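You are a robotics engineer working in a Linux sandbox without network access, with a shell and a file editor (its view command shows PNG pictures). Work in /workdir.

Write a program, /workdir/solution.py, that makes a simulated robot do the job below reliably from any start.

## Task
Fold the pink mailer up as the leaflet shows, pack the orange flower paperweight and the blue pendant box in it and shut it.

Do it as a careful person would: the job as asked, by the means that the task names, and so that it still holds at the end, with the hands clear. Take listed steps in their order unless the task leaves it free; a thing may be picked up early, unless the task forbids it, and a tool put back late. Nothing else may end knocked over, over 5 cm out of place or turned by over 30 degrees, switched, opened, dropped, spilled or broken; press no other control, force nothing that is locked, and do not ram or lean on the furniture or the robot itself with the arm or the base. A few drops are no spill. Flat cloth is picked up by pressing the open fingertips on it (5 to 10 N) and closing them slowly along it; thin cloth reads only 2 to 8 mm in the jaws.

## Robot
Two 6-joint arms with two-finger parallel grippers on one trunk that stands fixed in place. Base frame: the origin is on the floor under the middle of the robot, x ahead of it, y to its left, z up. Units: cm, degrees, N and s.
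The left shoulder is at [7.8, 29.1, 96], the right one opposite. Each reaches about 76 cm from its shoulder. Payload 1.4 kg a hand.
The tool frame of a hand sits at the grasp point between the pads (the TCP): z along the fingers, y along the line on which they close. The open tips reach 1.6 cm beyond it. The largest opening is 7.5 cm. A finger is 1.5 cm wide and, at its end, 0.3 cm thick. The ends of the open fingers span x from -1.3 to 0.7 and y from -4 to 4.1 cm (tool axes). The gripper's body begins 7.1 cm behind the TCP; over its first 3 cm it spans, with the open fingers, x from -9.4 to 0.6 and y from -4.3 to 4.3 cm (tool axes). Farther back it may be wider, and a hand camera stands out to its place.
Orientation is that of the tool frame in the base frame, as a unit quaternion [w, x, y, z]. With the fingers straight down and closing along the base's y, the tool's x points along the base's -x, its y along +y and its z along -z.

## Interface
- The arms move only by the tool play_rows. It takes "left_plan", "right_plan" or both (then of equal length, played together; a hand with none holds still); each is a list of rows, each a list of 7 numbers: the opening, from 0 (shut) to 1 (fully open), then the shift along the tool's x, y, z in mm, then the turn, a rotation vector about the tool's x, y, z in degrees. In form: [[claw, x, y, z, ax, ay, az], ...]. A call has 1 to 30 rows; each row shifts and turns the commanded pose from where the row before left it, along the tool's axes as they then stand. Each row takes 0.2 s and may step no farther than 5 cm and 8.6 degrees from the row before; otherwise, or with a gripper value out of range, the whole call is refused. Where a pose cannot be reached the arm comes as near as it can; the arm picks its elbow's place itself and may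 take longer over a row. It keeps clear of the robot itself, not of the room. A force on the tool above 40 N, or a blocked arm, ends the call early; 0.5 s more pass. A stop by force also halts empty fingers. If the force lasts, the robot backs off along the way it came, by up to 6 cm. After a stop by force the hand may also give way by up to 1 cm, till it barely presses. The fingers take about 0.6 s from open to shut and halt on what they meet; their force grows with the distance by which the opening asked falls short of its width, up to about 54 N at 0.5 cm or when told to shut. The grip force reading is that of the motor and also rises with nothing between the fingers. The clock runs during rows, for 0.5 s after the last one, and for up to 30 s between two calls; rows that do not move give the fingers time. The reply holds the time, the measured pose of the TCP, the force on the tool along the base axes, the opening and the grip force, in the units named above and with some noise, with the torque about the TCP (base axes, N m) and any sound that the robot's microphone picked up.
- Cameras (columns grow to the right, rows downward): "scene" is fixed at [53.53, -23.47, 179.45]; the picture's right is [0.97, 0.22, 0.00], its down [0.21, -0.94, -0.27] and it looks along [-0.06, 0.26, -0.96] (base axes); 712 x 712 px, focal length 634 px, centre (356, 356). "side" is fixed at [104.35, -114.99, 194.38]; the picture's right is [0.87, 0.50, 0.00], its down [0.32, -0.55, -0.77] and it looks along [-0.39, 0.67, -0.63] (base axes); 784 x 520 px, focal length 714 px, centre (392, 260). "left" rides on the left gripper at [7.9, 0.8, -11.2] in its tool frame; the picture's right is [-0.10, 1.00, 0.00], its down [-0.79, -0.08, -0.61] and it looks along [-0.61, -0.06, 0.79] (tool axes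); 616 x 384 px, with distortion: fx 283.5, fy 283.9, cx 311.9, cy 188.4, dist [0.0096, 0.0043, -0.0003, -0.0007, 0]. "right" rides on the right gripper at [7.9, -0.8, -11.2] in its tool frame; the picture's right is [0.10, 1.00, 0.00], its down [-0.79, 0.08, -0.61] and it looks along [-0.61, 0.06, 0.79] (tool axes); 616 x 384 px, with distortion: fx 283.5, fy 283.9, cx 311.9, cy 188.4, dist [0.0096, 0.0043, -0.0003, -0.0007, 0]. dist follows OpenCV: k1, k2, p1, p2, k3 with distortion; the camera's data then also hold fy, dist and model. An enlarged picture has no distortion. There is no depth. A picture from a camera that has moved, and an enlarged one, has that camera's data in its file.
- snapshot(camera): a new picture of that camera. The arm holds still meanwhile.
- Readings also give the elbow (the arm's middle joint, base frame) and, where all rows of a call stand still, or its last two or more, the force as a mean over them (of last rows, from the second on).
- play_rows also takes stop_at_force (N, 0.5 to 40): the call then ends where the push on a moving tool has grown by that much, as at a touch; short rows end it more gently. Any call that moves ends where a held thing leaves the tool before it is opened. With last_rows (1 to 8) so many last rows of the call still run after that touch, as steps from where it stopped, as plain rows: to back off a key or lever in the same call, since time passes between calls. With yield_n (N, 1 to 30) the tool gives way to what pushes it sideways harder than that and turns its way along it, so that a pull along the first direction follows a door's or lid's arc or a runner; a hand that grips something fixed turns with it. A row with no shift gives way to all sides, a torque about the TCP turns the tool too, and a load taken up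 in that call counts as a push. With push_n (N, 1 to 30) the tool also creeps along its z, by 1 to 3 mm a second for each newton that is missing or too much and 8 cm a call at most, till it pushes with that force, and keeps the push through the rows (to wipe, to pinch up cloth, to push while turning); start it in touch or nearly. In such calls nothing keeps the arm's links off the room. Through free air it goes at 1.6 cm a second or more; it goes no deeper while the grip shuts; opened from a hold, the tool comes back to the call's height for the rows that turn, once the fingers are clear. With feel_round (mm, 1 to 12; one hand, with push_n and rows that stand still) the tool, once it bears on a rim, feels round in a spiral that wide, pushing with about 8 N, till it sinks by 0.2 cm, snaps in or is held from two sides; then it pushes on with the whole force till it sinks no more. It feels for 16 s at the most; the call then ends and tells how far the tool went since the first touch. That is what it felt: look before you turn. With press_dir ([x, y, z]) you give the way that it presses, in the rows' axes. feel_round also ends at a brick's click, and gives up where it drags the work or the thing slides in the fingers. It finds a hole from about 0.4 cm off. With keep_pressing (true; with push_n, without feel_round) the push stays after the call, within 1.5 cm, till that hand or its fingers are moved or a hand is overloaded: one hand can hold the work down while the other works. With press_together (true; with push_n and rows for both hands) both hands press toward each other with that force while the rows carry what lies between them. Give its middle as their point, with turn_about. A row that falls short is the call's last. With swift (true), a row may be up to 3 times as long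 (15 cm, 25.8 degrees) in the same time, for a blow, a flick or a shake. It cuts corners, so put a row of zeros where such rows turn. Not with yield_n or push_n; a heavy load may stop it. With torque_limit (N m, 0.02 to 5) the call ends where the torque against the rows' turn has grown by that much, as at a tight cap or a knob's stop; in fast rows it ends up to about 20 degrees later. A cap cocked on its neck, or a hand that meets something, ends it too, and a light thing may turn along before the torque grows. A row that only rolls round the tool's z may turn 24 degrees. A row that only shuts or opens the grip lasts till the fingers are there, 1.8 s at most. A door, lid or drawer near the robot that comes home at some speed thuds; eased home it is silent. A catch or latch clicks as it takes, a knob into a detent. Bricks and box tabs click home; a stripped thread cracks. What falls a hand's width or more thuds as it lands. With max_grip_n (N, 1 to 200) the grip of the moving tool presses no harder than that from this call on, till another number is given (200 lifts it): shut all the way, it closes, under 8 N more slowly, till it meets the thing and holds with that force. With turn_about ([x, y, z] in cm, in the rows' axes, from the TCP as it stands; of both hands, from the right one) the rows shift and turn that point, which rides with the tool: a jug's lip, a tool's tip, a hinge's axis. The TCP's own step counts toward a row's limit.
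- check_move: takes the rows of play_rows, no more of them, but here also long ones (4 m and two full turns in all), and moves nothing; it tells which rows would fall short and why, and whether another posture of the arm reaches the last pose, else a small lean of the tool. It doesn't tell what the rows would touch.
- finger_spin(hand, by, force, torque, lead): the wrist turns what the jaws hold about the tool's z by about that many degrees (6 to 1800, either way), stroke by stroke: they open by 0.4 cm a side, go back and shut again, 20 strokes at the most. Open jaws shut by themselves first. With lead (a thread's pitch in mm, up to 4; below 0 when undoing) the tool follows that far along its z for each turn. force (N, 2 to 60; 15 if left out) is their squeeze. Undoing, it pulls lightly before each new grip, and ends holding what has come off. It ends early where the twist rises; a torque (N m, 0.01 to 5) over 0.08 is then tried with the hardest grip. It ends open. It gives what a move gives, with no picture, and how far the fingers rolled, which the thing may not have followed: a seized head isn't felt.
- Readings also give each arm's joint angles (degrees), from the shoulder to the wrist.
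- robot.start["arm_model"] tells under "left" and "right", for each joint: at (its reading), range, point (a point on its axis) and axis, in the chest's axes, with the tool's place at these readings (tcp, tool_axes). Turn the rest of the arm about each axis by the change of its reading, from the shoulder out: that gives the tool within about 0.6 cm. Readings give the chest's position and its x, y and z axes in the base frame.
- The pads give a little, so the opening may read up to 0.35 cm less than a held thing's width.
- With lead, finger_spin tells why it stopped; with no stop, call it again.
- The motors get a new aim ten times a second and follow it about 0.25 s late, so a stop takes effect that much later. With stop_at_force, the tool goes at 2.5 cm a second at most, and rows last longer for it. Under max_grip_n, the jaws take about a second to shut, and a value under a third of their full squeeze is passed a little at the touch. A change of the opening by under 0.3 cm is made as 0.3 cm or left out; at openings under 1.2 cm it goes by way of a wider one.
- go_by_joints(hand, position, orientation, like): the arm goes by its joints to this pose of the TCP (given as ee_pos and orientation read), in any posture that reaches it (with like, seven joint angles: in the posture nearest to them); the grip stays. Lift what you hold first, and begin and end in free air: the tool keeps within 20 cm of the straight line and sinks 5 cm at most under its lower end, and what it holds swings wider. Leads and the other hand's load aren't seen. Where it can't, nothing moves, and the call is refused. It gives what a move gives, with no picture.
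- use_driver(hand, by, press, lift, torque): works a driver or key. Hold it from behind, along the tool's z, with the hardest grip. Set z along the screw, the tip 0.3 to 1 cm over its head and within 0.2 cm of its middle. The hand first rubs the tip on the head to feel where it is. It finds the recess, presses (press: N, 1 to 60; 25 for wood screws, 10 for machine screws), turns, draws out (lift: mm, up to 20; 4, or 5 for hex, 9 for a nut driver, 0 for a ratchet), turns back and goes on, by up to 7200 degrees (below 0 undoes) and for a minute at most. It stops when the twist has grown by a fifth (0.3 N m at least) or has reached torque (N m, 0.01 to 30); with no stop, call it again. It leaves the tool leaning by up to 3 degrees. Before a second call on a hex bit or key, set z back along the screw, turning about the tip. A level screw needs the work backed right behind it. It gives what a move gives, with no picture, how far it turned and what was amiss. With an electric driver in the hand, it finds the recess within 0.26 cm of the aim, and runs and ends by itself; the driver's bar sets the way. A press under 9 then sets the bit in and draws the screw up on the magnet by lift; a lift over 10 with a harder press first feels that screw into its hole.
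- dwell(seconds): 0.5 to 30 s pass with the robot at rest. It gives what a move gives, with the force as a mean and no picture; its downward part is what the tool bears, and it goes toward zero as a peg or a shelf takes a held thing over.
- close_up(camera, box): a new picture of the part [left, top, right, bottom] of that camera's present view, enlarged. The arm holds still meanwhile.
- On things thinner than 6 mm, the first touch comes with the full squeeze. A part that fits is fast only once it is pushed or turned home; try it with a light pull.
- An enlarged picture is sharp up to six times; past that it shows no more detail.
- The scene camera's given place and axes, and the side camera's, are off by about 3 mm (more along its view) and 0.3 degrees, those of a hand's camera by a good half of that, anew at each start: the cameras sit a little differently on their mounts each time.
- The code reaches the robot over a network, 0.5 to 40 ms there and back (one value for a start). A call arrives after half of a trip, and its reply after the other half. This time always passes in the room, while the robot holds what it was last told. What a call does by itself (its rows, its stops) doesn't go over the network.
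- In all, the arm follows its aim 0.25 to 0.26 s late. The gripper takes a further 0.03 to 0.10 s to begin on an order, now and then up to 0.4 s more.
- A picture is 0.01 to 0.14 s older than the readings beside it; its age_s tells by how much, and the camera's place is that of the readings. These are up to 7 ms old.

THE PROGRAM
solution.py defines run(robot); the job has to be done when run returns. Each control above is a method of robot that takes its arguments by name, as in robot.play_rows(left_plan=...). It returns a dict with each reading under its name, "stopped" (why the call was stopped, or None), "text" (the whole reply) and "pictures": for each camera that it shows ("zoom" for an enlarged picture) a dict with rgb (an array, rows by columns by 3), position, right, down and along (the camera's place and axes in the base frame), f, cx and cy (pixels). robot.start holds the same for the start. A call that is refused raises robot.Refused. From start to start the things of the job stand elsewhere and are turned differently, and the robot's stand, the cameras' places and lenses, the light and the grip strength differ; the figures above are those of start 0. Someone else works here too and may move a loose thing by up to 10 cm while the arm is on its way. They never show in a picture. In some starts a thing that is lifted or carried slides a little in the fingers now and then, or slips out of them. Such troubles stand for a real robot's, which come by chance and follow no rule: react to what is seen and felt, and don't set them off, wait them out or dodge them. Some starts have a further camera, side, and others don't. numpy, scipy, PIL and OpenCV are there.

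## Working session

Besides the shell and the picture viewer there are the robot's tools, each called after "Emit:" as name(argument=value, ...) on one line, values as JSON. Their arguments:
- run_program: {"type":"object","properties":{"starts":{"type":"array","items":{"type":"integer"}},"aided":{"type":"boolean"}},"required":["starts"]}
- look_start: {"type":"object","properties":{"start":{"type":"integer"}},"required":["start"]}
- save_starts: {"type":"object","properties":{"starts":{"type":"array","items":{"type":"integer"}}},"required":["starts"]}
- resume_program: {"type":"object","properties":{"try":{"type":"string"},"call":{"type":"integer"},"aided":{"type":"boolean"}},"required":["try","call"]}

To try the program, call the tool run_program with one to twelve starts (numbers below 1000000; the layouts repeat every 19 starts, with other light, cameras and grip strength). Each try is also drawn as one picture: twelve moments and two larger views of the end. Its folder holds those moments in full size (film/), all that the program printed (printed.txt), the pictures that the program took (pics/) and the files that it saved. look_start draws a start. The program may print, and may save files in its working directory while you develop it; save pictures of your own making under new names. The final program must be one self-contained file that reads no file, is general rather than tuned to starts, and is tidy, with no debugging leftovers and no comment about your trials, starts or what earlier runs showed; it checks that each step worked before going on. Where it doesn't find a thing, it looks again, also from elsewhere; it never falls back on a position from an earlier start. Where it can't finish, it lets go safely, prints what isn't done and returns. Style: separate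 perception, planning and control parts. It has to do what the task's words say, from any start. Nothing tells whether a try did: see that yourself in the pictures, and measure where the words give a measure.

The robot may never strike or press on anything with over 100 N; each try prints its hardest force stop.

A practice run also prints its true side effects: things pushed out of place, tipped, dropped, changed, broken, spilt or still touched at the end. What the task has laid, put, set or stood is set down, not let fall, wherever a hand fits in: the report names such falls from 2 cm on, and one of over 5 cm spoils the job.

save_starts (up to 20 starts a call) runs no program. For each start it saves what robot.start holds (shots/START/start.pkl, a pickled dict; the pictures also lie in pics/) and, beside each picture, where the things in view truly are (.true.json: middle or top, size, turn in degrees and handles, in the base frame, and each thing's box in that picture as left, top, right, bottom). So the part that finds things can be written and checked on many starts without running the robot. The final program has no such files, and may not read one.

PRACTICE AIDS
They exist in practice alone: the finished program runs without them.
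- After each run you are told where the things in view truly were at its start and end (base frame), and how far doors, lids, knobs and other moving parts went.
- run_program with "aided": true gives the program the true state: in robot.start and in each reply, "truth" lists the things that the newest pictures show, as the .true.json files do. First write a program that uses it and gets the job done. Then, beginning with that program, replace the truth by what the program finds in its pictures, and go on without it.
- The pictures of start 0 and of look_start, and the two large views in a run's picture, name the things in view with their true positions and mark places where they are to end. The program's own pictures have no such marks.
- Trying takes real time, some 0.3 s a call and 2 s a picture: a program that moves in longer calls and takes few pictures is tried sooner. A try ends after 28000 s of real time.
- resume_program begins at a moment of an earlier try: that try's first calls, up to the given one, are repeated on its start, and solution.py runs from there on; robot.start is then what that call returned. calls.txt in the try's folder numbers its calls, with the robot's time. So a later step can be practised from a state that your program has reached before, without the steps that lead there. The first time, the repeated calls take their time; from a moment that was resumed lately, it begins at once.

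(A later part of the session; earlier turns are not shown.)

```bash
cd /workdir; cat src/d_ctrl.py; cat src/g_job.py
```

```text
# ============================================================================ control


class Arm:
    """Turns aims into rows, making up for the joints' offsets, friction and give."""

    def __init__(self, hand, reading):
        self.hand, self.misreading = hand, Misreading(hand)
        self.rub = np.zeros(6)  # where each joint is in its dead band, from -1 to 1
        self.adrift = True  # whether its command is known only roughly
        self.read(reading)
        self.restart(self.gap)

    def read(self, reading):
        R = Rotation.from_quat(np.roll(reading[self.hand + "_orientation"], -1)).as_matrix()
        self.read_pose = reading[self.hand + "_ee_pos"] + R @ TIP, R
        self.read_joints = inverse(self.hand, *self.read_pose)[0]
        self.gap = reading[self.hand + "_finger_gap"]
        self.grip = reading[self.hand + "_gripper_force"]
        self.force = np.array(reading[self.hand + "_ft_force"])

    def restart(self, gap):
        """The command has become the measured pose."""
        self.command, self.aim = self.read_pose, Pose(*self.pose, gap)

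    def learn(self, misreading):
        aim = self.misreading.reading(self.aim.tip, self.aim.R)
        self.misreading, self.aim = misreading, Pose(*misreading.true_pose(aim), self.aim.gap)

    @property
    def joints(self):
        return self.read_joints - JOINT_PLAY * self.rub

    @property
    def pose(self):
        return self.misreading.true_pose(self.joints)

    @property
    def tip(self):
        return self.pose[0]

    @property
    def aim_joints(self):
        return inverse(self.hand, self.aim.tip, self.aim.R)[0]

    @property
    def at_rest(self):
        return np.abs(self.aim_joints - REST).max() < 1

    def balls(self):
        return arm_balls(self.hand, self.aim_joints, self.aim.gap)

    def rows_to_joints(self, q, gap):
        tip, R = forward(self.hand, q)
        rows = []
        while True:
            now, axes = self.command
            shift = axes.T @ ((tip - R @ TIP) - (now - axes @ TIP))
            twist = rot_log(axes.T @ R)
            share = 1 / max(np.linalg.norm(shift) / 4.95, np.linalg.norm(twist) / 8.5, 1)
            turned = axes @ rot_exp(twist * share)
            self.command = now - axes @ TIP + axes @ shift * share + turned @ TIP, turned
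            rows.append([float(x) for x in (np.clip(gap / FULL_GAP, 0, 1), *shift * share * 10, *twist * share)])
            if share == 1:
                return rows

    def take_back(self, rows):
        """Rows that were made ready haven't been played."""
        tip, R = self.command
        centre = tip - R @ TIP
        for row in rows[::-1]:
            R = R @ rot_exp(row[4:]).T
            centre = centre - R @ row[1:4] / 10
        self.command, self.aim = (centre + R @ TIP, R), Pose(*self.pose, self.aim.gap)

    def deflection(self, pose):
        """The joints' readings at a pose, and by how much its load bends the joints."""
        q = self.misreading.reading(pose.tip, pose.R)
        return q, give(self.hand, q, pose.load)

    def compliance(self):
        """The fingertips' give, in cm for a newton."""
        J = np.degrees(jacobian(self.hand, self.aim_joints)[:3])
        return J @ (J / JOINT_STIFFNESS).T / 100

    def rows_to(self, pose):
        (q, bend), (q_before, bend_before) = self.deflection(pose), self.deflection(self.aim)
        self.rub = np.clip(self.rub + (q - q_before + 0.3 * (bend - bend_before)) / 0.12, -1, 1)
        self.aim = pose
        return self.rows_to_joints(q + (JOINT_FRICTION + JOINT_PLAY) * self.rub + bend, pose.gap)

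    def rows_along(self, poses, step=3.0, swing=6.0):
        rows = []
        for pose in poses:
            a = self.aim
            twist = rot_log(a.R.T @ pose.R)
            count = max(np.linalg.norm(pose.tip - a.tip) / step, np.linalg.norm(twist) / swing, np.linalg.norm((pose.load - a.load)[:3]) / 4, 1)
            for t in np.linspace(0, 1, int(np.ceil(count - 1e-6)) + 1)[1:]:
                rows += self.rows_to(a.toward(pose, t))
        return rows

    def rows_through(self, postures, gap):
        rows = []
        for q in postures:
            start = self.aim_joints
            tips, R = forward(self.hand, np.linspace(start, q, 9))
            travel = np.linalg.norm(np.diff(tips, axis=0), axis=1).max() / 4.2
            swing = np.linalg.norm(rot_log(transpose(R[:-1]) @ R[1:]), axis=1).max() / 7.6
            for between in np.linspace(start, q, int(8 * max(travel, swing)) + 2)[1:]:
                rows += self.rows_to(Pose(*forward(self.hand, between), gap))
        return rows

    def rows_to_trim(self):
        """A nudge that takes each joint the last bit through its friction."""
        error = self.misreading.reading(self.aim.tip, self.aim.R) - self.joints
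        command, way = inverse(self.hand, *self.command)[0], np.sign(error)
        held = np.maximum((command - self.read_joints) * way, 0.7 * JOINT_FRICTION)
        off = np.abs(error) > [0.08, 0.1, 0.1, 0.2, 0.2, 0.5]
        self.rub = np.where(off, way, self.rub)
        return self.rows_to_joints(np.where(off, self.read_joints + error + way * held, command), self.aim.gap)


class Body:
    """Both arms, and the calls that move them."""

    def __init__(self, robot):
        self.robot, self.heard = robot, ""
        self.arms = {hand: Arm(hand, robot.start) for hand in SIDE}

    def note(self, reading):
        self.heard += "".join(line for line in reading["text"].splitlines() if line.startswith("heard"))
        for arm in self.arms.values():
            if arm.hand + "_ee_pos" in reading:
                arm.read(reading)
        return reading

    def play(self, plans, **options):
        """Plays rows; tells whether they ran to their end, or were stopped because something left the jaws."""
        count = max(map(len, plans.values()))
        plans = {hand: rows + [[rows[-1][0], 0, 0, 0, 0, 0, 0]] * (count - len(rows)) for hand, rows in plans.items()}
        for first in range(0, count, 30):
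            try:
                reply = self.note(self.robot.play_rows(**{hand + "_plan": rows[first:first + 30] for hand, rows in plans.items()}, **options))
            except self.robot.Refused as refusal:
                for hand, rows in plans.items():
                    self.arms[hand].take_back(rows[first:])
                raise Stuck(str(refusal))
            if reply["stopped"]:
                for arm in self.arms.values():
                    arm.restart(arm.aim.gap)
                    arm.adrift = True
                if "left the tool" in reply["text"]:
                    return False
                raise Stuck("an arm was stopped by what it met")
            if short := dict(re.findall(r"(left|right) hand out of reach\D*(\d+)", reply["text"])):
                for hand, rows in plans.items():
                    self.arms[hand].take_back(rows[first + min(map(int, short.values())) - (hand in short):])
                    self.arms[hand].adrift |= hand in short
                raise Stuck("an arm fell short")
        return True

    def send_afresh(self, hand):
        """Sends an arm in free air to its aim outright, when it isn't known just where rows have left its command."""
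        arm = self.arms[hand]
        tip, R = forward(hand, arm.misreading.reading(arm.aim.tip, arm.aim.R))
        self.note(self.robot.go_by_joints(hand=hand, position=list(tip - R @ TIP), orientation=list(np.roll(Rotation.from_matrix(R).as_quat(), 1))))
        arm.command, arm.adrift = (tip, R), False

    def move(self, hand, poses, step=3.0, swing=6.0, **options):
        return self.play({hand: self.arms[hand].rows_along(poses, step, swing)}, **options)

    def set_jaws(self, hand, gap, force=200):
        """Opens or shuts the jaws with the arm still, and waits till they are there or hold something."""
        arm = self.arms[hand]
        arm.aim = arm.aim.but(gap=gap)
        for _ in range(3):
            self.play({hand: [[gap / FULL_GAP, 0, 0, 0, 0, 0, 0]] * 3}, max_grip_n=force)
            if abs(arm.gap - gap) < 0.2 or arm.grip > min(force / 2, 20):
                return

    def trim(self, hand, tolerance=0.12, tries=2):
        arm = self.arms[hand]
        for _ in range(tries):
            if np.linalg.norm(arm.tip - arm.aim.tip) > tolerance:
                self.play({hand: arm.rows_to_trim()})

    def move_both(self, routes, step):
        """Leads both hands through their poses, in step with each other."""
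        plans = {hand: [] for hand in routes}
        for poses in zip(*routes.values()):
            legs = {hand: (self.arms[hand].aim, pose) for hand, pose in zip(routes, poses)}
            count = max(max(np.linalg.norm(b.tip - a.tip) / step, np.linalg.norm(rot_log(a.R.T @ b.R)) / 5, np.linalg.norm(b.load - a.load) / 3) for a, b in legs.values())
            for share in np.linspace(0, 1, int(count) + 2)[1:]:
                for hand, (a, b) in legs.items():
                    plans[hand] += self.arms[hand].rows_to(a.toward(b, share))
        return self.play(plans)

    def travel(self, scene, hand, pose, cargo=None):
        """Takes a hand through free air to a pose; the jaws change their opening where there is most room for that."""
        arm = self.arms[hand]
        goal = inverse(hand, pose.tip, pose.R)[0]
        gap = arm.aim.gap if np.abs(goal - REST).max() < 1 else pose.gap
        width = arm.gap if cargo is not None else gap if arm.at_rest else max(gap, arm.gap)
        way = plan_transit(scene, hand, arm.aim_joints, goal, width, self.arms[OTHER[hand]].balls(), cargo)
        if not self.play({hand: arm.rows_through(way, gap) + arm.rows_to(pose) + arm.rows_to(pose)}):
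            raise Stuck(f"something left the {hand} hand on its way")

    def wait(self, seconds):
        self.note(self.robot.dwell(seconds=seconds))


# ============================================================================ the job


class Job:
    """Looks, chooses the next step, has it done, and looks again."""

    def __init__(self, robot):
        self.hands = Hands(robot)
        self.eyes, self.scene = self.hands.eyes, None
        self.board, self.items, self.packed = None, {}, False

    @property
    def mailer(self):
        return self.scene.mailer

    def stages(self):
        return [
            ("find the things", self.get_ready),
            ("free the blank", self.free_blank),
            ("fold up the front wall", lambda: self.work_through(front_wall_step)),
            ("fold up the back wall", lambda: self.work_through(back_wall_step)),
            ("fold in the ears", lambda: self.work_through(ear_step)),
            ("roll in the sides", lambda: self.work_through(lambda folds, tries: side_step(folds, tries, self.hands.locked))),
            ("pack the paperweight and the pendant box", self.pack),
            ("fold in the lid's wings", lambda: self.work_through(wing_step)),
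            ("tuck the lid in", lambda: self.work_through(lid_step)),
        ]

    # ---------------------------------------------------------------- looking

    def level(self, point):
        """The height of what would carry an item at a place."""
        on_board = self.board and self.board.block().distance(np.r_[point[:2], TABLE]) < 0.3
        return TABLE + (BOARD_HEIGHT if on_board else CARD if self.in_tray(point) else 0)

    def in_tray(self, point):
        return (np.abs((point - self.mailer.origin) @ self.mailer.axes)[:2] < [WALL_U, HALF_DEPTH]).all()

    def spot(self, view, name):
        rim = np.array([self.mailer.at(u, v, 5.3) for u, v in product((-7.7, 7.7), (-4.9, 4.9))])
        return find_item(view, name, self.level, rim)

    def note_item(self, item):
        if item and (not self.scene.table or self.scene.table.distance(item.foot) < 0):
            self.items[item.name] = item
            self.scene.things[item.name] = item.block()
            return item
        return None

    def note_loose_things(self, view):
        """Takes in whatever a view from above shows of the leaflet, the board and the items."""
        if leaflet := find_leaflet(view, self.mailer):
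            self.scene.things["leaflet"] = leaflet
        self.board = find_board(view, self.board)
        if self.board:
            self.scene.things["board"] = self.board.block()
        for name in SEATS:
            self.note_item(self.spot(view, name))

    def note_furniture(self, view):
        leaflet = find_leaflet(view, self.mailer)
        if leaflet:
            corner, axes = find_table(view, leaflet, self.mailer.origin)
            self.scene.things.update(leaflet=leaflet, wall=Block((-TABLE_WIDTH - 30, -10, 0), (-TABLE_WIDTH, 80, 120), corner, axes))
            self.scene.table = Block((-TABLE_WIDTH, 0, -99), (0, 60, 99), corner, axes)

    def views_from_above(self):
        """Views of the whole table, with the arms at rest and then swung either way."""
        for swing in (0, -35, 30):
            for hand in SIDE:
                with suppress(Stuck):
                    self.hands.travel(self.scene, hand, Pose(*forward(hand, REST + [swing, 0, 0, 0, 0, 0]), FULL_GAP))
            yield self.eyes.view("scene")

    def views_of(self, point):
        """Ever more views of a place, and then of the whole table."""
        yield self.eyes.view("scene", point, 16)
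        for hand in SIDE:
            plan = plan_viewpoint(self.scene, hand, point, 30)
            if plan.cost < FAIR:
                with suppress(Stuck):
                    self.hands.travel(self.scene, hand, plan.poses[0])
                view = self.eyes.view(hand)
                self.hands.rest(self.scene)
                yield view
        yield from self.views_from_above()

    def locate(self, name, near):
        """Looks for an item till it is seen."""
        for view in self.views_of(near):
            if self.note_item(self.spot(view, name)):
                self.hands.rest(self.scene)
                return self.items[name]
        raise Stuck(f"the {name} isn't to be seen")

    def survey(self):
        """Finds everything from above."""
        for view in self.views_from_above():
            self.scene.mailer = fit_place(view, search_mailer(view, self.mailer, range(-180, 180, 4)))
            self.note_furniture(view)
            self.note_loose_things(view)
            if self.scene.table and self.board and len(self.items) == len(SEATS) and agreement(view, self.mailer, 0.5)[0] > 0.4:
                return
        if not self.scene.table:
            raise Stuck("the table and the leaflet aren't to be seen")

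    def calibrate(self):
        """Looks at the flat blank with each hand's camera in several postures, and learns where the hands truly are."""
        for _ in range(3):
            self.hands.rest(self.scene)
            self.scene.mailer = self.find_mailer(self.eyes.view_of(self.mailer))[0]
            shots = [("scene", self.eyes.as_given("scene", self.mailer.at(0, 6), 27))]
            for hand in SIDE:
                for pose in plan_tour(self.scene, hand):
                    with suppress(Stuck):
                        self.hands.travel(self.scene, hand, pose)
                        self.hands.wait(0.5)
                        shots.append((hand, self.eyes.as_given(hand)))
                self.hands.rest(self.scene)
            if self.eyes.in_place(self.mailer) and np.median(self.eyes.calibrate(self.mailer, shots)) > 0.6:
                self.scene.misreadings = {hand: arm.misreading for hand, arm in self.hands.arms.items()}
                return
        raise Stuck("the hands' cameras don't agree on where the mailer lies")

    def get_ready(self):
        self.scene = Scene(Mailer((40, 0), -90), {})
        self.survey()
        self.calibrate()
        self.look()

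    def find_mailer(self, view):
        """The mailer's place as a view from above shows it, and that view; a new one if it has been moved out of it."""
        mailer = fit_place(view, self.mailer)
        if agreement(view, mailer)[0] > 0.6:
            return mailer, view
        whole = self.eyes.view("scene")
        found = fit_place(whole, search_mailer(whole, self.mailer, range(-100, 101, 4)))
        again = self.eyes.view_of(found)
        return max((mailer, view), (fit_place(again, found), again), key=lambda pair: agreement(pair[1], pair[0])[0])

    def look(self, doubtful=()):
        """Takes the arms out of the way and sees how the mailer lies and is folded, and where the items are."""
        self.hands.rest(self.scene)
        mailer, above = self.find_mailer(self.eyes.view_of(self.mailer))
        self.scene.mailer = fit_mailer(above, [self.eyes.view_of(mailer, hand) for hand in SIDE], mailer, doubtful)
        if not self.packed:
            self.note_loose_things(self.eyes.view("scene"))

    # ---------------------------------------------------------------- folding

    def free_blank(self):
        """Slides the blank from under the leaflet's stand, if that rests on it."""
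        for _ in range(4):
            if self.scene.things["leaflet"].distance(rim_points(self.mailer, slice(None))[0] + 0.5 * Z).min() > 0.3:
                return
            self.attempt(Step("pull the blank from under the leaflet", plan_pull_out, "pull_out", {}, None))

    def move_mailer(self, goal):
        """Takes the mailer toward a place, leg by leg, as long as that gets it nearer."""
        setbacks = 0
        while (left := stride(self.mailer.place, goal)) > 2 and setbacks < 3:
            plan = plan_move(self.scene, goal)
            if plan.cost > RISKY:
                return
            (self.hands.drag if plan.hold_poses else self.hands.shift)(self.scene, plan)
            self.scene.mailer = self.mailer.put(plan.end)
            self.look()
            setbacks += stride(self.mailer.place, goal) > left - 1

    def make_room(self, planner, favourite, elsewhere=False):
        """A plan for a step, for which the mailer is first moved if it has to be, or if the step keeps failing where it is."""
        plan = planner(self.scene)
        for again in (False, True):
            if favourite is not None and (plan.cost > (FAIR if again else EASY) or elsewhere and not again):
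                self.move_mailer(find_place(self.scene, planner, favourite, elsewhere and not again))
                plan = planner(self.scene)
        if plan.cost > RISKY:
            raise Stuck("the arms can't get at it")
        return plan

    def attempt(self, step, elsewhere=False):
        try:
            plan = self.make_room(step.planner, step.place, elsewhere)
            getattr(self.hands, step.skill)(self.scene, plan)
            self.scene.mailer = self.mailer.folded(step.folds)
        except Stuck as trouble:
            print(f"Trying to {step.name}: {trouble}")
            self.hands.release(self.scene)
        self.look(step.folds)

    def work_through(self, next_step):
        """Takes steps, each chosen by the folds as they are seen, till none is left."""
        tries = Counter()
        while step := next_step(self.mailer.folds, tries):
            if tries[step.name] == 6:
                raise Stuck(f"failed to {step.name}")
            self.hands.failures = tries[step.name]
            self.attempt(step, tries[step.name] in (2, 4))
            tries[step.name] += 1

    # ---------------------------------------------------------------- packing

    def is_packed(self, item):
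        return all(self.in_tray(corner) for corner in item.corners())

    def next_carry(self, loose):
        """The plan that brings an item into the tray, or first to a place from which that is easier."""
        def planner(scene):
            plan = cheapest(plan_packing(scene, item) for item in loose)
            return plan if plan.cost < EASY else cheapest([plan, plan_parking(scene, plan.item)])

        return self.make_room(planner, TRAY_PLACE)

    def pack(self):
        """Carries the items into the tray till both are seen lying in it."""
        places = {name: self.items[name].foot if name in self.items else self.mailer.origin for name in SEATS}
        for attempt in range(12):
            items = [self.locate(name, place) for name, place in places.items()]
            places = {item.name: item.foot for item in items}
            loose = [item for item in items if not self.is_packed(item)]
            if not loose:
                self.packed = True
                for name in SEATS:
                    del self.scene.things[name]
                return
            self.hands.failures = max(attempt - 3, 0)
            try:
                plan = self.next_carry(loose)
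                self.hands.carry(self.scene, plan, self.spot)
                places[plan.item.name] = plan.foot
                del self.scene.things[plan.item.name]
            except Stuck as trouble:
                print(f"Trying to pack: {trouble}")
                self.hands.release(self.scene)
            self.look()
        raise Stuck("failed to pack " + " and ".join(item.name for item in loose))


def run(robot):
    job = Job(robot)
    stages = job.stages()
    for done, (_, stage) in enumerate(stages):
        try:
            stage()
        except Stuck as trouble:
            job.hands.release(job.scene)
            job.hands.rest(job.scene)
            print(f"Stopped: {trouble}. Not done: " + "; ".join(name for name, _ in stages[done:]) + ".")
            return
    print("The mailer is folded, packed and shut.")
```

```bash
cd /workdir; cat src/e_order.py; grep -n "^def \|^class " src/e_steps.py src/e_move.py src/c_plan.py src/b_sight.py
```

```text
# ============================================================================ planning: what comes next, and where

FLAT_PLACE, TRAY_PLACE, LID_PLACE = (38, 12, -78), (43, 14, -82), (44, 12, -80)  # where the arms reach well
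TIPPED = {LID: 34, TUCK: 84}
FRONT_EARS, BACK_EARS = ("left front ear", "right front ear"), ("left back ear", "right back ear")
WINGS = ("left lid wing", "right lid wing")
SPLAYED = dict.fromkeys(FRONT_EARS, -40)  # by the side flaps, when the front wall is folded far over
RAISED = 10  # the fold from which a fingertip fits under a panel's edge


class Step:
    """One thing to do to the mailer: its planner, the skill that carries the plan out, and the folds that it should leave."""

    def __init__(self, name, planner, skill, folds, place):
        self.name, self.planner, self.skill, self.folds, self.place = name, planner, skill, folds, place


def find_place(scene, planner, favourite, elsewhere):
    """A free place for the mailer, near a favourite one, at which a step is easy; else the least hard one."""
    places = favourite + np.array([(x, y, yaw) for x in range(-14, 9, 2) for y in range(-36, 16, 3) for yaw in range(-48, 49, 8)])
    room = scene.room_for(places)
    rank = np.linalg.norm((places - favourite) * [1, 0.5, 0.35], axis=1) + beyond(-room, -4, 1.2) + np.where(room < 0.6, np.inf, 0)
    rank[stride(places, scene.mailer.place) < 5 * elsewhere] = np.inf
    best, least, chance = scene.mailer.place, np.inf, np.random.default_rng(0)
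    for count in range(50):
        if least < EASY + min(count, 10):
            break
        if count < 22 and np.isfinite(rank.min()):
            place = places[rank.argmin()]
            rank += 8 * np.exp(-(stride(places, place) / 4.5) ** 2)
            rank[(places == place).all(1)] = np.inf
        else:
            nearby = best + chance.normal(0, [1.5, 2, 7], (40, 3))
            place = nearby[np.minimum(scene.room_for(nearby), 0.4).argmax()]
        cost = planner(scene.having(scene.mailer.put(place))).cost
        if cost < least:
            best, least = place, cost
    return best


def lift_step(panel, roll):
    return Step(f"raise the edge of the {panel}", lambda scene: plan_lift_edge(scene, panel, roll), "lift_edge", {panel: 16}, FLAT_PLACE)


def front_wall_step(folds, tries):
    name = "fold up the front wall"
    if folds[FRONT] < RAISED:
        return lift_step(FRONT, 42)
    if folds[FRONT] < 83:
        return Step(name, lambda scene: plan_front_wall(scene, 157 + 3 * min(tries[name], 2)), "sweep", {FRONT: 92, **SPLAYED}, FLAT_PLACE)
    return None


def plan_back_ear_lift(scene):
    """Raises the edge of that ear by which the back wall is easier to fold up."""
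    plans = []
    for ear in BACK_EARS:
        plans.append(plan_lift_edge(scene, ear, 36))
        plans[-1].cost = max(plans[-1].cost, plan_back_wall(scene.having(scene.mailer.folded({ear: 16})), ear).cost)
    return cheapest(plans)


def back_wall_step(folds, tries):
    name, ear = "fold up the back wall", max(BACK_EARS, key=folds.get)
    if folds[BACK] > (38 if tries[name] < 2 else 30):
        return None
    if folds[ear] < RAISED and folds[BACK] < 14:
        return Step("raise the edge of a back ear", plan_back_ear_lift, "lift_edge", dict.fromkeys(BACK_EARS, 8), FLAT_PLACE)
    return Step(name, lambda scene: plan_back_wall(scene, ear), "turn_by_ear", {BACK: 42, ear: 27}, FLAT_PLACE)


def ear_step(folds, tries):
    for side in SIDE:
        if sum(folds[panel] for panel in side_flap(side)) < RAISED:
            return lift_step(side + " inner wall", 40)
    for ear in FRONT_EARS + BACK_EARS[::-1]:
        if folds[ear] < 76:
            name = "fold in the " + ear
            return Step(name, lambda scene: plan_ear(scene, ear, 152 + 4 * min(tries[name], 2)), "sweep", {ear: 89}, TRAY_PLACE)
    return None


def side_step(folds, tries, locked):
    for side in ("right", "left"):
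        name, (outer, top, inner) = f"roll in the {side} side", side_flap(side)
        if folds[outer] + folds[top] + folds[inner] < RAISED:
            return lift_step(inner, 40)
        if folds[outer] < 75 or side not in locked and (tries[name] < 2 or folds[top] + folds[inner] < 160):
            return Step(name, lambda scene: plan_side(scene, side), "fold_side", {BACK: 90, **dict(zip(side_flap(side), ROLLED))}, TRAY_PLACE)
    return None


def wing_step(folds, tries):
    for wing in WINGS:
        if folds[wing] < 45:
            return Step("bend the " + wing, lambda scene: plan_turn_wing(scene, wing, 108), "turn_flap", {wing: 62}, LID_PLACE)
        if folds[wing] < 80:
            return Step("fold in the " + wing, lambda scene: plan_squeeze_wing(scene, wing), "squeeze_flap", {wing: 90}, LID_PLACE)
    return None


def plan_tuck_flap_before_shutting(scene):
    """The mailer is hard to move once its lid is tipped, so its place has to do for shutting too."""
    plan = plan_squeeze_tuck_flap(scene)
    plan.cost = max(plan.cost, plan_shut(scene.having(scene.mailer.folded(TIPPED))).cost)
    return plan


def lid_step(folds, tries):
    if folds[LID] > 83:
        for flap in (TUCK, *WINGS):
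            if folds[flap] < 60:
                raise Stuck(f"the {flap} sticks out")
        return None
    if folds[LID] < 20 and folds[TUCK] < 35:
        return Step("bend the tuck flap", lambda scene: plan_turn_tuck_flap(scene, 90), "turn_flap", {TUCK: 49}, LID_PLACE)
    if folds[LID] < 20:
        return Step("fold in the tuck flap", plan_tuck_flap_before_shutting, "squeeze_flap", TIPPED, LID_PLACE)
    return Step("shut the lid", plan_shut, "shut_lid", {LID: 91, TUCK: 88, **dict.fromkeys(WINGS, 90)}, LID_PLACE)
src/e_steps.py:9:def angle_between(a, b):
src/e_steps.py:13:def beyond(x, limit, width):
src/e_steps.py:17:def rise(R, way):
src/e_steps.py:22:def whichever(R):
src/e_steps.py:26:def upright(width):
src/e_steps.py:30:def with_jaws(closing, pointing):
src/e_steps.py:35:def swung(attitudes, axis, angles):
src/e_steps.py:43:def on_face(point, normal, gap=0.0):
src/e_steps.py:47:def outward(panel):
src/e_steps.py:52:def side_flap(side):
src/e_steps.py:56:def pushing(mailer, panel, u, v, also=()):
src/e_steps.py:74:def round_the_edge(first, panel):
src/e_steps.py:83:def under_the_edge(mailer, panel, spots, liking, attitudes=None):
src/e_steps.py:89:class Hold:
src/e_steps.py:96:def pressing_base(mailer, spots, states, front=-HALF_DEPTH):
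src/e_steps.py:107:def pinching(mailer, panel, spots, states, press=3.0):
src/e_steps.py:120:def holding_blank(mailer, s, states):
src/e_steps.py:125:def pinching_side(mailer, side, states):
src/e_steps.py:138:class Plan:
src/e_steps.py:148:def plan_alone(scene, hand, stations, attitudes=None):
src/e_steps.py:153:def plan_with_help(scene, hand, stations, holds, attitudes=None):
src/e_steps.py:170:def cheapest(plans):
src/e_steps.py:184:def plan_lift_edge(scene, panel, roll):
src/e_steps.py:207:def fold_angles(start, top, step):
src/e_steps.py:211:def as_sweep(plan, mailer, panel, angles, force):
src/e_steps.py:218:def plan_front_wall(scene, top):
src/e_steps.py:243:def about_back_crease(mailer, angle):
src/e_steps.py:247:def ear_stroke(mailer, ear, top):
src/e_steps.py:264:def plan_back_wall(scene, ear, top=88):
src/e_steps.py:276:def plan_ear(scene, ear, top):
src/e_steps.py:294:def propping(mailer, ear, states):
src/e_steps.py:306:def crease_top_stations(mailer, side):
src/e_steps.py:323:def roll_stations(mailer, side):
src/e_steps.py:348:def plan_side(scene, side):
src/e_steps.py:367:def holding_tray(mailer, hand, states):
src/e_steps.py:373:def plan_turn(scene, hand, panel, spot, leans, top):
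src/e_steps.py:388:def plan_turn_wing(scene, wing, top):
src/e_steps.py:393:def plan_turn_tuck_flap(scene, top):
src/e_steps.py:397:def astride_lid(mailer, flap, stroke):
src/e_steps.py:409:def along_lid(mailer, leans):
src/e_steps.py:414:def plan_squeeze_wing(scene, wing):
src/e_steps.py:428:def plan_squeeze_tuck_flap(scene, tipped=62):
src/e_steps.py:444:def plan_shut(scene):
src/e_move.py:13:def plan_viewpoint(scene, hand, target, distance):
src/e_move.py:20:def plan_tour(scene, hand, count=7):
src/e_move.py:33:def stride(a, b):
src/e_move.py:38:def plan_leg(scene, goal, longest):
src/e_move.py:52:def plan_drag(scene, places):
src/e_move.py:77:def plan_shift(scene, places):
src/e_move.py:88:def plan_pull_out(scene):
src/e_move.py:112:def plan_move(scene, goal):
src/e_move.py:129:def grasp_options(scene, hand, foot, yaws, gap, short, tips=(0,)):
src/e_move.py:146:def crowding(scene, points, R, gap):
src/e_move.py:152:def plan_carry(scene, item, foot, yaws, askew=0):
src/e_move.py:172:def plan_packing(scene, item):
src/e_move.py:176:def plan_parking(scene, item):
src/c_plan.py:11:class Stuck(Exception):
src/c_plan.py:15:class Moved(Stuck):
src/c_plan.py:19:def hand_attitudes():
src/c_plan.py:30:def tip_reach(R, way, gap=0.0):
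src/c_plan.py:36:class Scene:
src/c_plan.py:81:def trunk_clearance(balls):
src/c_plan.py:86:def arm_clearance(balls, other):
src/c_plan.py:96:def tightness(room):
src/c_plan.py:100:class Station:
src/c_plan.py:119:class Course:
src/c_plan.py:168:class Pose:
src/c_plan.py:182:def finely(poses, step):
src/c_plan.py:190:def plan_transit(scene, hand, start, goal, gap, other, cargo=None):
src/c_plan.py:233:def shortest_route(length):
src/b_sight.py:6:class View:
src/b_sight.py:52:def opened(mask, width):
src/b_sight.py:57:def patches(mask, least=30):
src/b_sight.py:66:def rim_samples():
src/b_sight.py:76:def slab(name):
src/b_sight.py:88:def rim_points(mailer, which):
src/b_sight.py:93:def cast_rays(mailer, eye, targets):
src/b_sight.py:108:class Edges:
src/b_sight.py:142:def adjust(model, spreads, reaches, start=None):
src/b_sight.py:158:def search_mailer(view, mailer, turns):
src/b_sight.py:177:def carried_by(panel):
src/b_sight.py:182:def nudged(mailer, x):
src/b_sight.py:188:def panned(view, twist):
src/b_sight.py:192:def fit_place(view, mailer):
src/b_sight.py:196:def cover(view, mailer):
src/b_sight.py:206:def search_fold(views, mailer, panel):
src/b_sight.py:218:def ill_fitting(views, mailer):
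src/b_sight.py:225:def fit_mailer(above, others, mailer, doubtful=()):
src/b_sight.py:243:def agreement(view, mailer, reach=0.3):
```

```bash
cd /workdir; sed -n 1,242p src/e_steps.py; echo ......; sed -n 365,455p src/e_steps.py
```

```text
# ============================================================================ planning: ways to touch and hold

FRONT, BACK, LID, TUCK = "front wall", "back wall", "lid", "tuck flap"
BOTH_FINGERS = np.r_[FINGER_BALLS, FINGER_BALLS * [1, -1, 1, 1]]


def angle_between(a, b):
    return np.degrees(np.arccos(np.clip((a * b).sum(-1), -1, 1)))


def beyond(x, limit, width):
    return (np.maximum(x - limit, 0) / width) ** 2


def rise(R, way):
    """The angle by which a hand, from its tips to its wrist, runs along a way."""
    return 90 - angle_between(-R[..., 2], way)


def whichever(R):
    return np.zeros(len(R))


def upright(width):
    return lambda R: (angle_between(-R[..., 2], Z) / width) ** 2


def with_jaws(closing, pointing):
    """Both attitudes in which the jaws close along one way and point along another."""
    return np.array([np.c_[np.cross(y, pointing), y, pointing] for y in (closing, -closing)])


def swung(attitudes, axis, angles):
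    return (turn(axis, np.array(angles))[:, None] @ attitudes).reshape(-1, 3, 3)


PRESS_GAP, PINCH_GAP = 5.0, 3.4
LEVEL_JAWS = swung(swung(FINGERS_DOWN, Y, range(-56, 57, 8)), Z, range(0, 360, 15))


def on_face(point, normal, gap=0.0):
    return lambda R: point + normal * (gap + tip_reach(R, normal))[..., None]


def outward(panel):
    """+1 for a panel of the right side, -1 for one of the left."""
    return 1 if panel.startswith("right") else -1


def side_flap(side):
    return side + " outer wall", side + " wall top", side + " inner wall"


def pushing(mailer, panel, u, v, also=()):
    """The station at which shut fingertips push on a panel's outer face."""
    origin, axes = mailer.frames()[panel]
    point, normal, sides = mailer.on(panel, u, v), -axes[:, 2], PANEL_SIDES[panel]

    def stand_off(R):
        local = (point + BOTH_FINGERS[:, :3] @ transpose(R) - origin) @ axes
        beside = np.maximum((local[..., :2] @ sides[:, :2].T + sides[:, 2]).max(-1), 0)
        bulge = BOTH_FINGERS[:, 3] ** 2 - beside**2
        return np.maximum(tip_reach(R, normal), np.where(bulge > 0, np.sqrt(np.abs(bulge)) + local[..., 2], -9).max(-1))

    def liking(R):
        return ((stand_off(R) - tip_reach(R, normal)) / 0.9) ** 2 + beyond(-rise(R, normal), -8, 25) + upright(55)(R)

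    place = lambda R: point + normal * (CARD / 2 + stand_off(R))[..., None]
    return Station(place, liking, mailer=mailer, touching=(panel, *also))


def round_the_edge(first, panel):
    """Stations that lead from beyond a panel's free edge to behind it."""
    axes = first.mailer.frames()[panel][1]
    behind, past = -1.1 * axes[:, 2], 2.5 * axes @ PANELS[panel][2]
    station = lambda shift, back, touching: Station(
        lambda R: first.place(R) + shift - back * R[..., 2], first.liking, mailer=first.mailer, touching=touching, steady=20, attitudes=first.attitudes)
    return [station(behind + past, 3, ()), station(behind + past, 0, ()), station(behind, 0, (panel,))]


def under_the_edge(mailer, panel, spots, liking, attitudes=None):
    """Stations that slide shut fingertips under a raised edge, clear of the table, on which they would jam."""
    return [Station(on_face(mailer.at(u, v), Z, height), liking, touching=(panel,), steady=20, attitudes=attitudes)
            for (u, v), height in zip(spots, (2.5, 0.5, 0.5))]


class Hold:
    """A way for the helping hand to keep the mailer in place: it presses with a force, or pinches."""

    def __init__(self, stations, attitudes=None, press=3.0, pinch=0.0, thickness=CARD):
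        self.stations, self.attitudes, self.press, self.pinch, self.thickness = stations, attitudes, press, pinch, thickness


def pressing_base(mailer, spots, states, front=-HALF_DEPTH):
    """The holds that press on the base, behind a line, with both tips of the open jaws, so that it can't turn either."""
    holds = []
    for u, v in spots:
        fits = lambda R, v=v: beyond(np.abs(R[..., 1] @ mailer.way(0, PRESS_GAP / 2)), v - front, 0.15)
        above = Station(on_face(mailer.at(u, v, 2.5), Z, CARD), lambda R, fits=fits: upright(38)(R) + fits(R), PRESS_GAP, touching=("base",))
        down = [Station(on_face(mailer.at(u, v), Z, CARD), upright(38 * len(states)), PRESS_GAP, state, ("base",), steady=30) for state in states]
        holds.append(Hold([above, *down], mailer.axes @ LEVEL_JAWS, press=19))
    return holds


def pinching(mailer, panel, spots, states, press=3.0):
    normal, pointing = mailer.facing(panel), -mailer.frames()[panel][1] @ PANELS[panel][2]
    attitudes = swung(with_jaws(normal, pointing), normal, range(-60, 61, 10))
    holds, touching = [], (panel,)
    for spot in spots:
        point = mailer.on(panel, *spot)
        stations = [Station(point - 4.5 * pointing, upright(30), PINCH_GAP, mailer),
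                    Station(point, whichever, PINCH_GAP, mailer, touching, steady=30)]
        stations += [Station(point, whichever, CARD, state, touching, steady=30) for state in states]
        holds.append(Hold(stations, attitudes, press, pinch=25))
    return holds


def holding_blank(mailer, s, states):
    """The holds that keep the blank down from its right (+1) or left side, once the front wall stands."""
    return pressing_base(mailer, [(s * u, 0) for u in (1, 4)], states) + pinching(mailer, FRONT, [(s * u, -8.2) for u in (3, 5.5, -3)], states, 9)


def pinching_side(mailer, side, states):
    """The holds that pinch a finished side wall from above."""
    across, touching, holds = mailer.way(1, 0), (*side_flap(side), side + " front ear", side + " back ear"), []
    attitudes = swung(with_jaws(across, -Z), across, range(-30, 61, 5))
    for v in (-1.5, 1):
        point = mailer.at(outward(side) * 8.45, v, 3.2)
        stations = [Station(point + 4.5 * Z, upright(40), PINCH_GAP + 0.5, mailer),
                    Station(point, whichever, PINCH_GAP + 0.5, mailer, touching, steady=30)]
        stations += [Station(point, whichever, 1, state, touching, steady=30) for state in states]
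        holds.append(Hold(stations, attitudes, press=8, pinch=15, thickness=1))
    return holds


class Plan:
    """The poses of the working hand for one step, and of the helping hand if there is one."""

    def __init__(self, cost, hand, poses, hold=None, hold_poses=None):
        self.cost, self.hand, self.poses, self.hold, self.hold_poses = cost, hand, poses, hold, hold_poses


RESTING = {hand: arm_balls(hand, REST, 0) for hand in SIDE}


def plan_alone(scene, hand, stations, attitudes=None):
    cost, poses, _ = Course(scene, hand, stations, attitudes).best(RESTING[OTHER[hand]], REST)
    return Plan(cost, hand, poses)


def plan_with_help(scene, hand, stations, holds, attitudes=None):
    work = Course(scene, hand, stations, attitudes)
    cost, poses, free = work.best()
    plans = [Plan(cost + 300, hand, poses)]
    push = max((station.strain[:3] * [1, 1, 0] for station in stations), key=np.linalg.norm)
    for rank, hold in enumerate(holds):
        if cost + rank + 3 < min(cheapest(plans).cost, RISKY):
            *first, last = hold.stations
            pressing = [last.straining(force - hold.press * Z * (not last.load.any())) for force in (0 * push, -push)]
            helper = Course(scene, OTHER[hand], first + pressing, hold.attitudes)
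            balls = helper.best(free[::max(1, len(free) // 4)], REST)[2]
            work_cost, poses, balls = work.best(balls[-2:], REST)
            hold_cost, hold_poses, _ = helper.best(balls, REST)
            plans.append(Plan(work_cost + hold_cost + rank, hand, poses, hold, hold_poses[:-1]))
    return cheapest(plans)


def cheapest(plans):
    return min(plans, key=lambda plan: plan.cost)


# ============================================================================ planning: the steps

SPRING_BACK = 0.6  # the share of a fold that stays
STRADDLE_GAP, STRADDLE_PRESS = 7.4, 25
PROPPED = 85  # the back wall's angle at which its ear fits under a side wall's top, and its wing is clear of it
CREASED, ROLLED = (52, 55, 36), (90, 80, 100)  # the folds of a side flap
TABLE_FRICTION = 0.3
FREE_EDGES = {FRONT: [(3, -10.37), (-3, -10.37)], "inner wall": [(19.88, -2.4), (19.88, 2.4)], "back ear": [(13.22, 7.3)]}


def plan_lift_edge(scene, panel, roll):
    """One fingertip stands behind a flat panel's crease, the other at its edge; the hand then rolls over the first."""
    mailer = scene.mailer
    out = mailer.axes @ PANELS[panel][2]
    along = np.cross(out, Z)
    attitudes = swung(with_jaws(out, -Z), out, range(-30, 31, 6))
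    plans = []
    for u, v in FREE_EDGES[panel.replace("left ", "").replace("right ", "")]:
        foot = mailer.at(u * PANELS[panel][2][0] or u, v, CARD) - out * (STRADDLE_GAP - 0.8)

        def place(height, foot=foot):
            return lambda R: foot + R[..., 1] * np.sign(R[..., 1] @ out)[..., None] * STRADDLE_GAP / 2 + Z * (height + 0.55 * np.abs(R[..., 2, :1]))

        stations = [Station(place(height), lambda R: (R[..., 2, 0] / 0.3) ** 2, STRADDLE_GAP, touching=tuple(PANELS), steady=60, turned=turn(along, angle))
                    for height, angle in ((2.5, -2.5), (0, -2.5), (0, roll / 2), (0, roll), (3, roll))]
        down = -STRADDLE_PRESS * Z
        stations[1:4] = [station.straining(np.r_[down, share * np.cross(-out * STRADDLE_GAP / 2, down)]) for station, share in zip(stations[1:4], (0.5, 0.9, 0.8))]
        for hand in SIDE:
            plans.append(plan_alone(scene, hand, stations, attitudes))
            plans[-1].foot, plans[-1].along, plans[-1].roll = foot, along, roll
    return cheapest(plans)


def fold_angles(start, top, step):
    return np.linspace(start, top, int(np.ceil((top - start) / step)) + 1)


def as_sweep(plan, mailer, panel, angles, force):
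    """Marks a plan as one whose last poses push a panel through these angles, with about that force."""
    plan.panel, plan.angles, plan.force = panel, angles, force
    plan.ways = [mailer.folded({panel: angle}).facing(panel) for angle in angles]
    return plan


def plan_front_wall(scene, top):
    mailer = scene.mailer
    out, start = mailer.way(0, -1), mailer.folds[FRONT]
    angles = np.r_[fold_angles(start + 10, 125, 23), fold_angles(125, top, 12)[1:]]
    low = lambda R: beyond(-rise(R, out), -38, 5) + upright(60)(R) + (R[..., 0] @ out / 0.4) ** 2
    plans = []
    for hand, s in SIDE.items():
        u, stations = -2.7 * s, []
        for angle in angles:
            state = mailer.folded({FRONT: angle})
            normal = -state.facing(FRONT)
            way, least = (out, 14) if angle < 100 else (normal, 12)
            liking = low if angle < 35 else lambda R, way=way, least=least: beyond(-rise(R, way), -least, 8) + upright(50)(R)
            seen = state.folded({FRONT: angle + 25}) if angle < 100 else state
            spot = state.on(FRONT, u, -np.interp(angle, [30, 60, 115, 145], [9.3, 8.8, 8.8, 9.2]))
            station = Station(on_face(spot, normal, CARD / 2), liking, mailer=seen, touching=(FRONT,))
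            stations.append(station.straining(-normal * np.interp(angle, [130, 150], [7.5, 14])))
        entry = under_the_edge(mailer, FRONT, [(u, -12.5), (u, -11.8), (u, -9.4)], low)
        if start > 40:
            entry = round_the_edge(pushing(mailer, FRONT, u, -9.3), FRONT)
        holds = pressing_base(mailer, [(s * a, 2.8) for a in (-0.5, 1.5, 3.5)], [mailer, mailer.folded({FRONT: top})], front=0.9)
        plans.append(plan_with_help(scene, hand, entry + stations, holds))
    return as_sweep(cheapest(plans), mailer, FRONT, angles, 4.5)


......


def holding_tray(mailer, hand, states):
    """The holds by which a hand keeps the finished tray in place."""
    s = outward(hand)
    return pinching(mailer, FRONT, [(s * u, -8.2) for u in (3, -3, 5.5)], states) + pinching_side(mailer, hand, states)


def plan_turn(scene, hand, panel, spot, leans, top):
    """The jaws pinch a standing flap and turn it about its crease."""
    mailer = scene.mailer
    axes = mailer.frames()[panel][1]
    attitudes = swung(with_jaws(axes[:, 2], -axes @ PANELS[panel][2]), axes[:, 2], leans)
    point, touching = mailer.on(panel, *spot), (panel,)
    stations = [Station(lambda R: point - 4.5 * R[..., 2], whichever, 3.5, touching=touching), Station(point, whichever, 3.5, touching=touching, steady=50)]
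    angles = fold_angles(mailer.folds[panel], top, 19)[1:]
    for state in [mailer.folded({panel: angle}) for angle in angles]:
        stations.append(Station(state.on(panel, *spot), upright(150), CARD, state, touching, steady=50, turned=state.frames()[panel][1] @ axes.T))
    plan = plan_with_help(scene, hand, stations, holding_tray(mailer, OTHER[hand], [stations[-1].mailer]), attitudes)
    plan.panel, plan.angles = panel, angles
    return plan


def plan_turn_wing(scene, wing, top):
    s = outward(wing)
    return plan_turn(scene, wing.split()[0], wing, (s * (WING_U + 2.7), 16.3), s * np.arange(45, 81, 5), top)


def plan_turn_tuck_flap(scene, top):
    return cheapest(plan_turn(scene, hand, TUCK, (outward(hand) * 4.5, TUCK_V + 2.3), -outward(hand) * np.arange(0, 91, 10), top) for hand in SIDE)


def astride_lid(mailer, flap, stroke):
    """Stations at which one finger is behind the lid and the other before it, on a flap.

    The stroke lists (u, v, the lid's fold, the flap's fold, the fingers' room before and behind the lid, their push).
    """
    stations = []
    for u, v, lid, fold, ahead, behind, push in stroke:
        state, turned = mailer.folded({LID: lid, flap: fold}), turn(mailer.way(1, 0), lid - mailer.folds[LID])
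        stations.append(Station(state.on(LID, u, v, (ahead - behind) / 2), upright(70), ahead + behind, state, (flap, LID, TUCK), push, 50, turned))
    return stations


def along_lid(mailer, leans):
    axes = mailer.frames()[LID][1]
    return swung(with_jaws(axes[:, 2], -axes[:, 1]), axes[:, 2], leans)


def plan_squeeze_wing(scene, wing):
    """The jaws wipe a half folded wing toward the lid and shut on both."""
    mailer, s, hand = scene.mailer, outward(wing), wing.split()[0]
    inward, start = mailer.way(-s, 0), mailer.folds[wing]
    stations = astride_lid(mailer, wing, [(s * u, v, mailer.folds[LID], fold, ahead, behind, force * inward) for u, v, fold, ahead, behind, force in (
        (13.5, 18.5, start, 2.4, 1.6, 0), (12.2, 16.3, start, 2.4, 1.6, 0), (8.4, 16.3, 90, 2.4, 1.1, 3), (6.6, 16.3, 122, 2.6, 0.6, 3.5),
        (5.1, 16.3, 135, 2.7, 0.4, 3), (5.1, 16.3, 150, 2.1, 0.15, 1), (5.1, 16.3, 90, 5.2, 2.3, 0), (11, 22, 90, 5.2, 2.3, 0))])
    attitudes = along_lid(mailer, s * np.arange(-55, -14, 5))
    leading = np.maximum(-attitudes[..., 2] @ inward, -(attitudes[..., 2] * cos(40) + attitudes[..., 0] * sin(40)) @ inward)
    plan = plan_with_help(scene, hand, stations, holding_tray(mailer, OTHER[hand], [stations[3].mailer]), attitudes[leading < 0.1])
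    plan.shut, plan.held = 5, 5
    return plan


def plan_squeeze_tuck_flap(scene, tipped=62):
    """The jaws wipe the half folded tuck flap toward the lid, shut on both, and tip the lid forward."""
    mailer = scene.mailer
    lid, rest = mailer.folds[LID], max(0.6 * tipped, mailer.folds[LID])
    along = -mailer.frames()[LID][1][:, 1]
    stroke = [(0, TUCK_V + above, lid, fold, ahead, behind, force * along) for above, fold, ahead, behind, force in (
        (5, mailer.folds[TUCK], 2.3, 3.2, 0), (1.8, 62, 2.4, 3.1, 2), (0.1, 92, 2.9, 2.6, 5), (-1.5, 118, 2.9, 2, 5),
        (-2.6, 130, 2.9, 0.6, 5), (-3.0, 134, 3.2, 0.3, 3), (-3.0, 134, 3.2, 0.2, 2))]
    stroke += [(0, TUCK_V - 3.0, angle, 134, 3.2, 0.2, -3 * Z) for angle in np.linspace(lid, tipped, 5)[1:]]
    stroke += [(0, TUCK_V + above, rest, fold, ahead, behind, NO_LOAD) for above, fold, ahead, behind in (
        (-3.0, 134, 3.2, 0.2), (-3.0, 90, 5.4, 1.1), (2, 84, 5.4, 1.1))]
    plan = cheapest(plan_alone(scene, hand, astride_lid(mailer, TUCK, stroke), along_lid(mailer, range(-35, 36, 5))) for hand in SIDE)
    plan.shut, plan.held = 6, 10
    return plan


def plan_shut(scene):
    """One fingertip presses the lid down while the other keeps the tuck flap in, till that is behind the front wall."""
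    mailer, across = scene.mailer, scene.mailer.way(1, 0)
    start, stations = mailer.folds[LID], []
    for angle, lean, gap, above, force in ((start, 0, 7.4, 5, 0), (start, 0, 7.4, 0, 0), (56, 0, 7.4, 0, 2), (56, 0, 5.5, 0, 2), (58, 4, 4.3, 0, 2.5), (59, 8, 3.3, 0, 2.5), (72, 21, 3.3, 0, 3),
                                           (78, 5, 4.5, 0, 3), (90, -3, 4.7, 0, 5), (90, -3, 4.7, 4, 0)):
        state, turned = mailer.folded({LID: max(angle, start)}), turn(across, lean)
        place = state.on(LID, 0, TUCK_V - 3.7, -CARD / 2) + turned @ mailer.way(0, -gap / 2) + above * Z
        stations.append(Station(place, upright(70), gap, state, (LID, TUCK, FRONT), -force * Z, 50, turned))
    stations[-2] = stations[-2].straining(-13 * Z)
    attitudes = swung(with_jaws(mailer.way(0, 1), -Z), mailer.way(0, 1), range(-24, 25, 6))
    return cheapest(plan_alone(scene, hand, stations, attitudes) for hand in SIDE)
```

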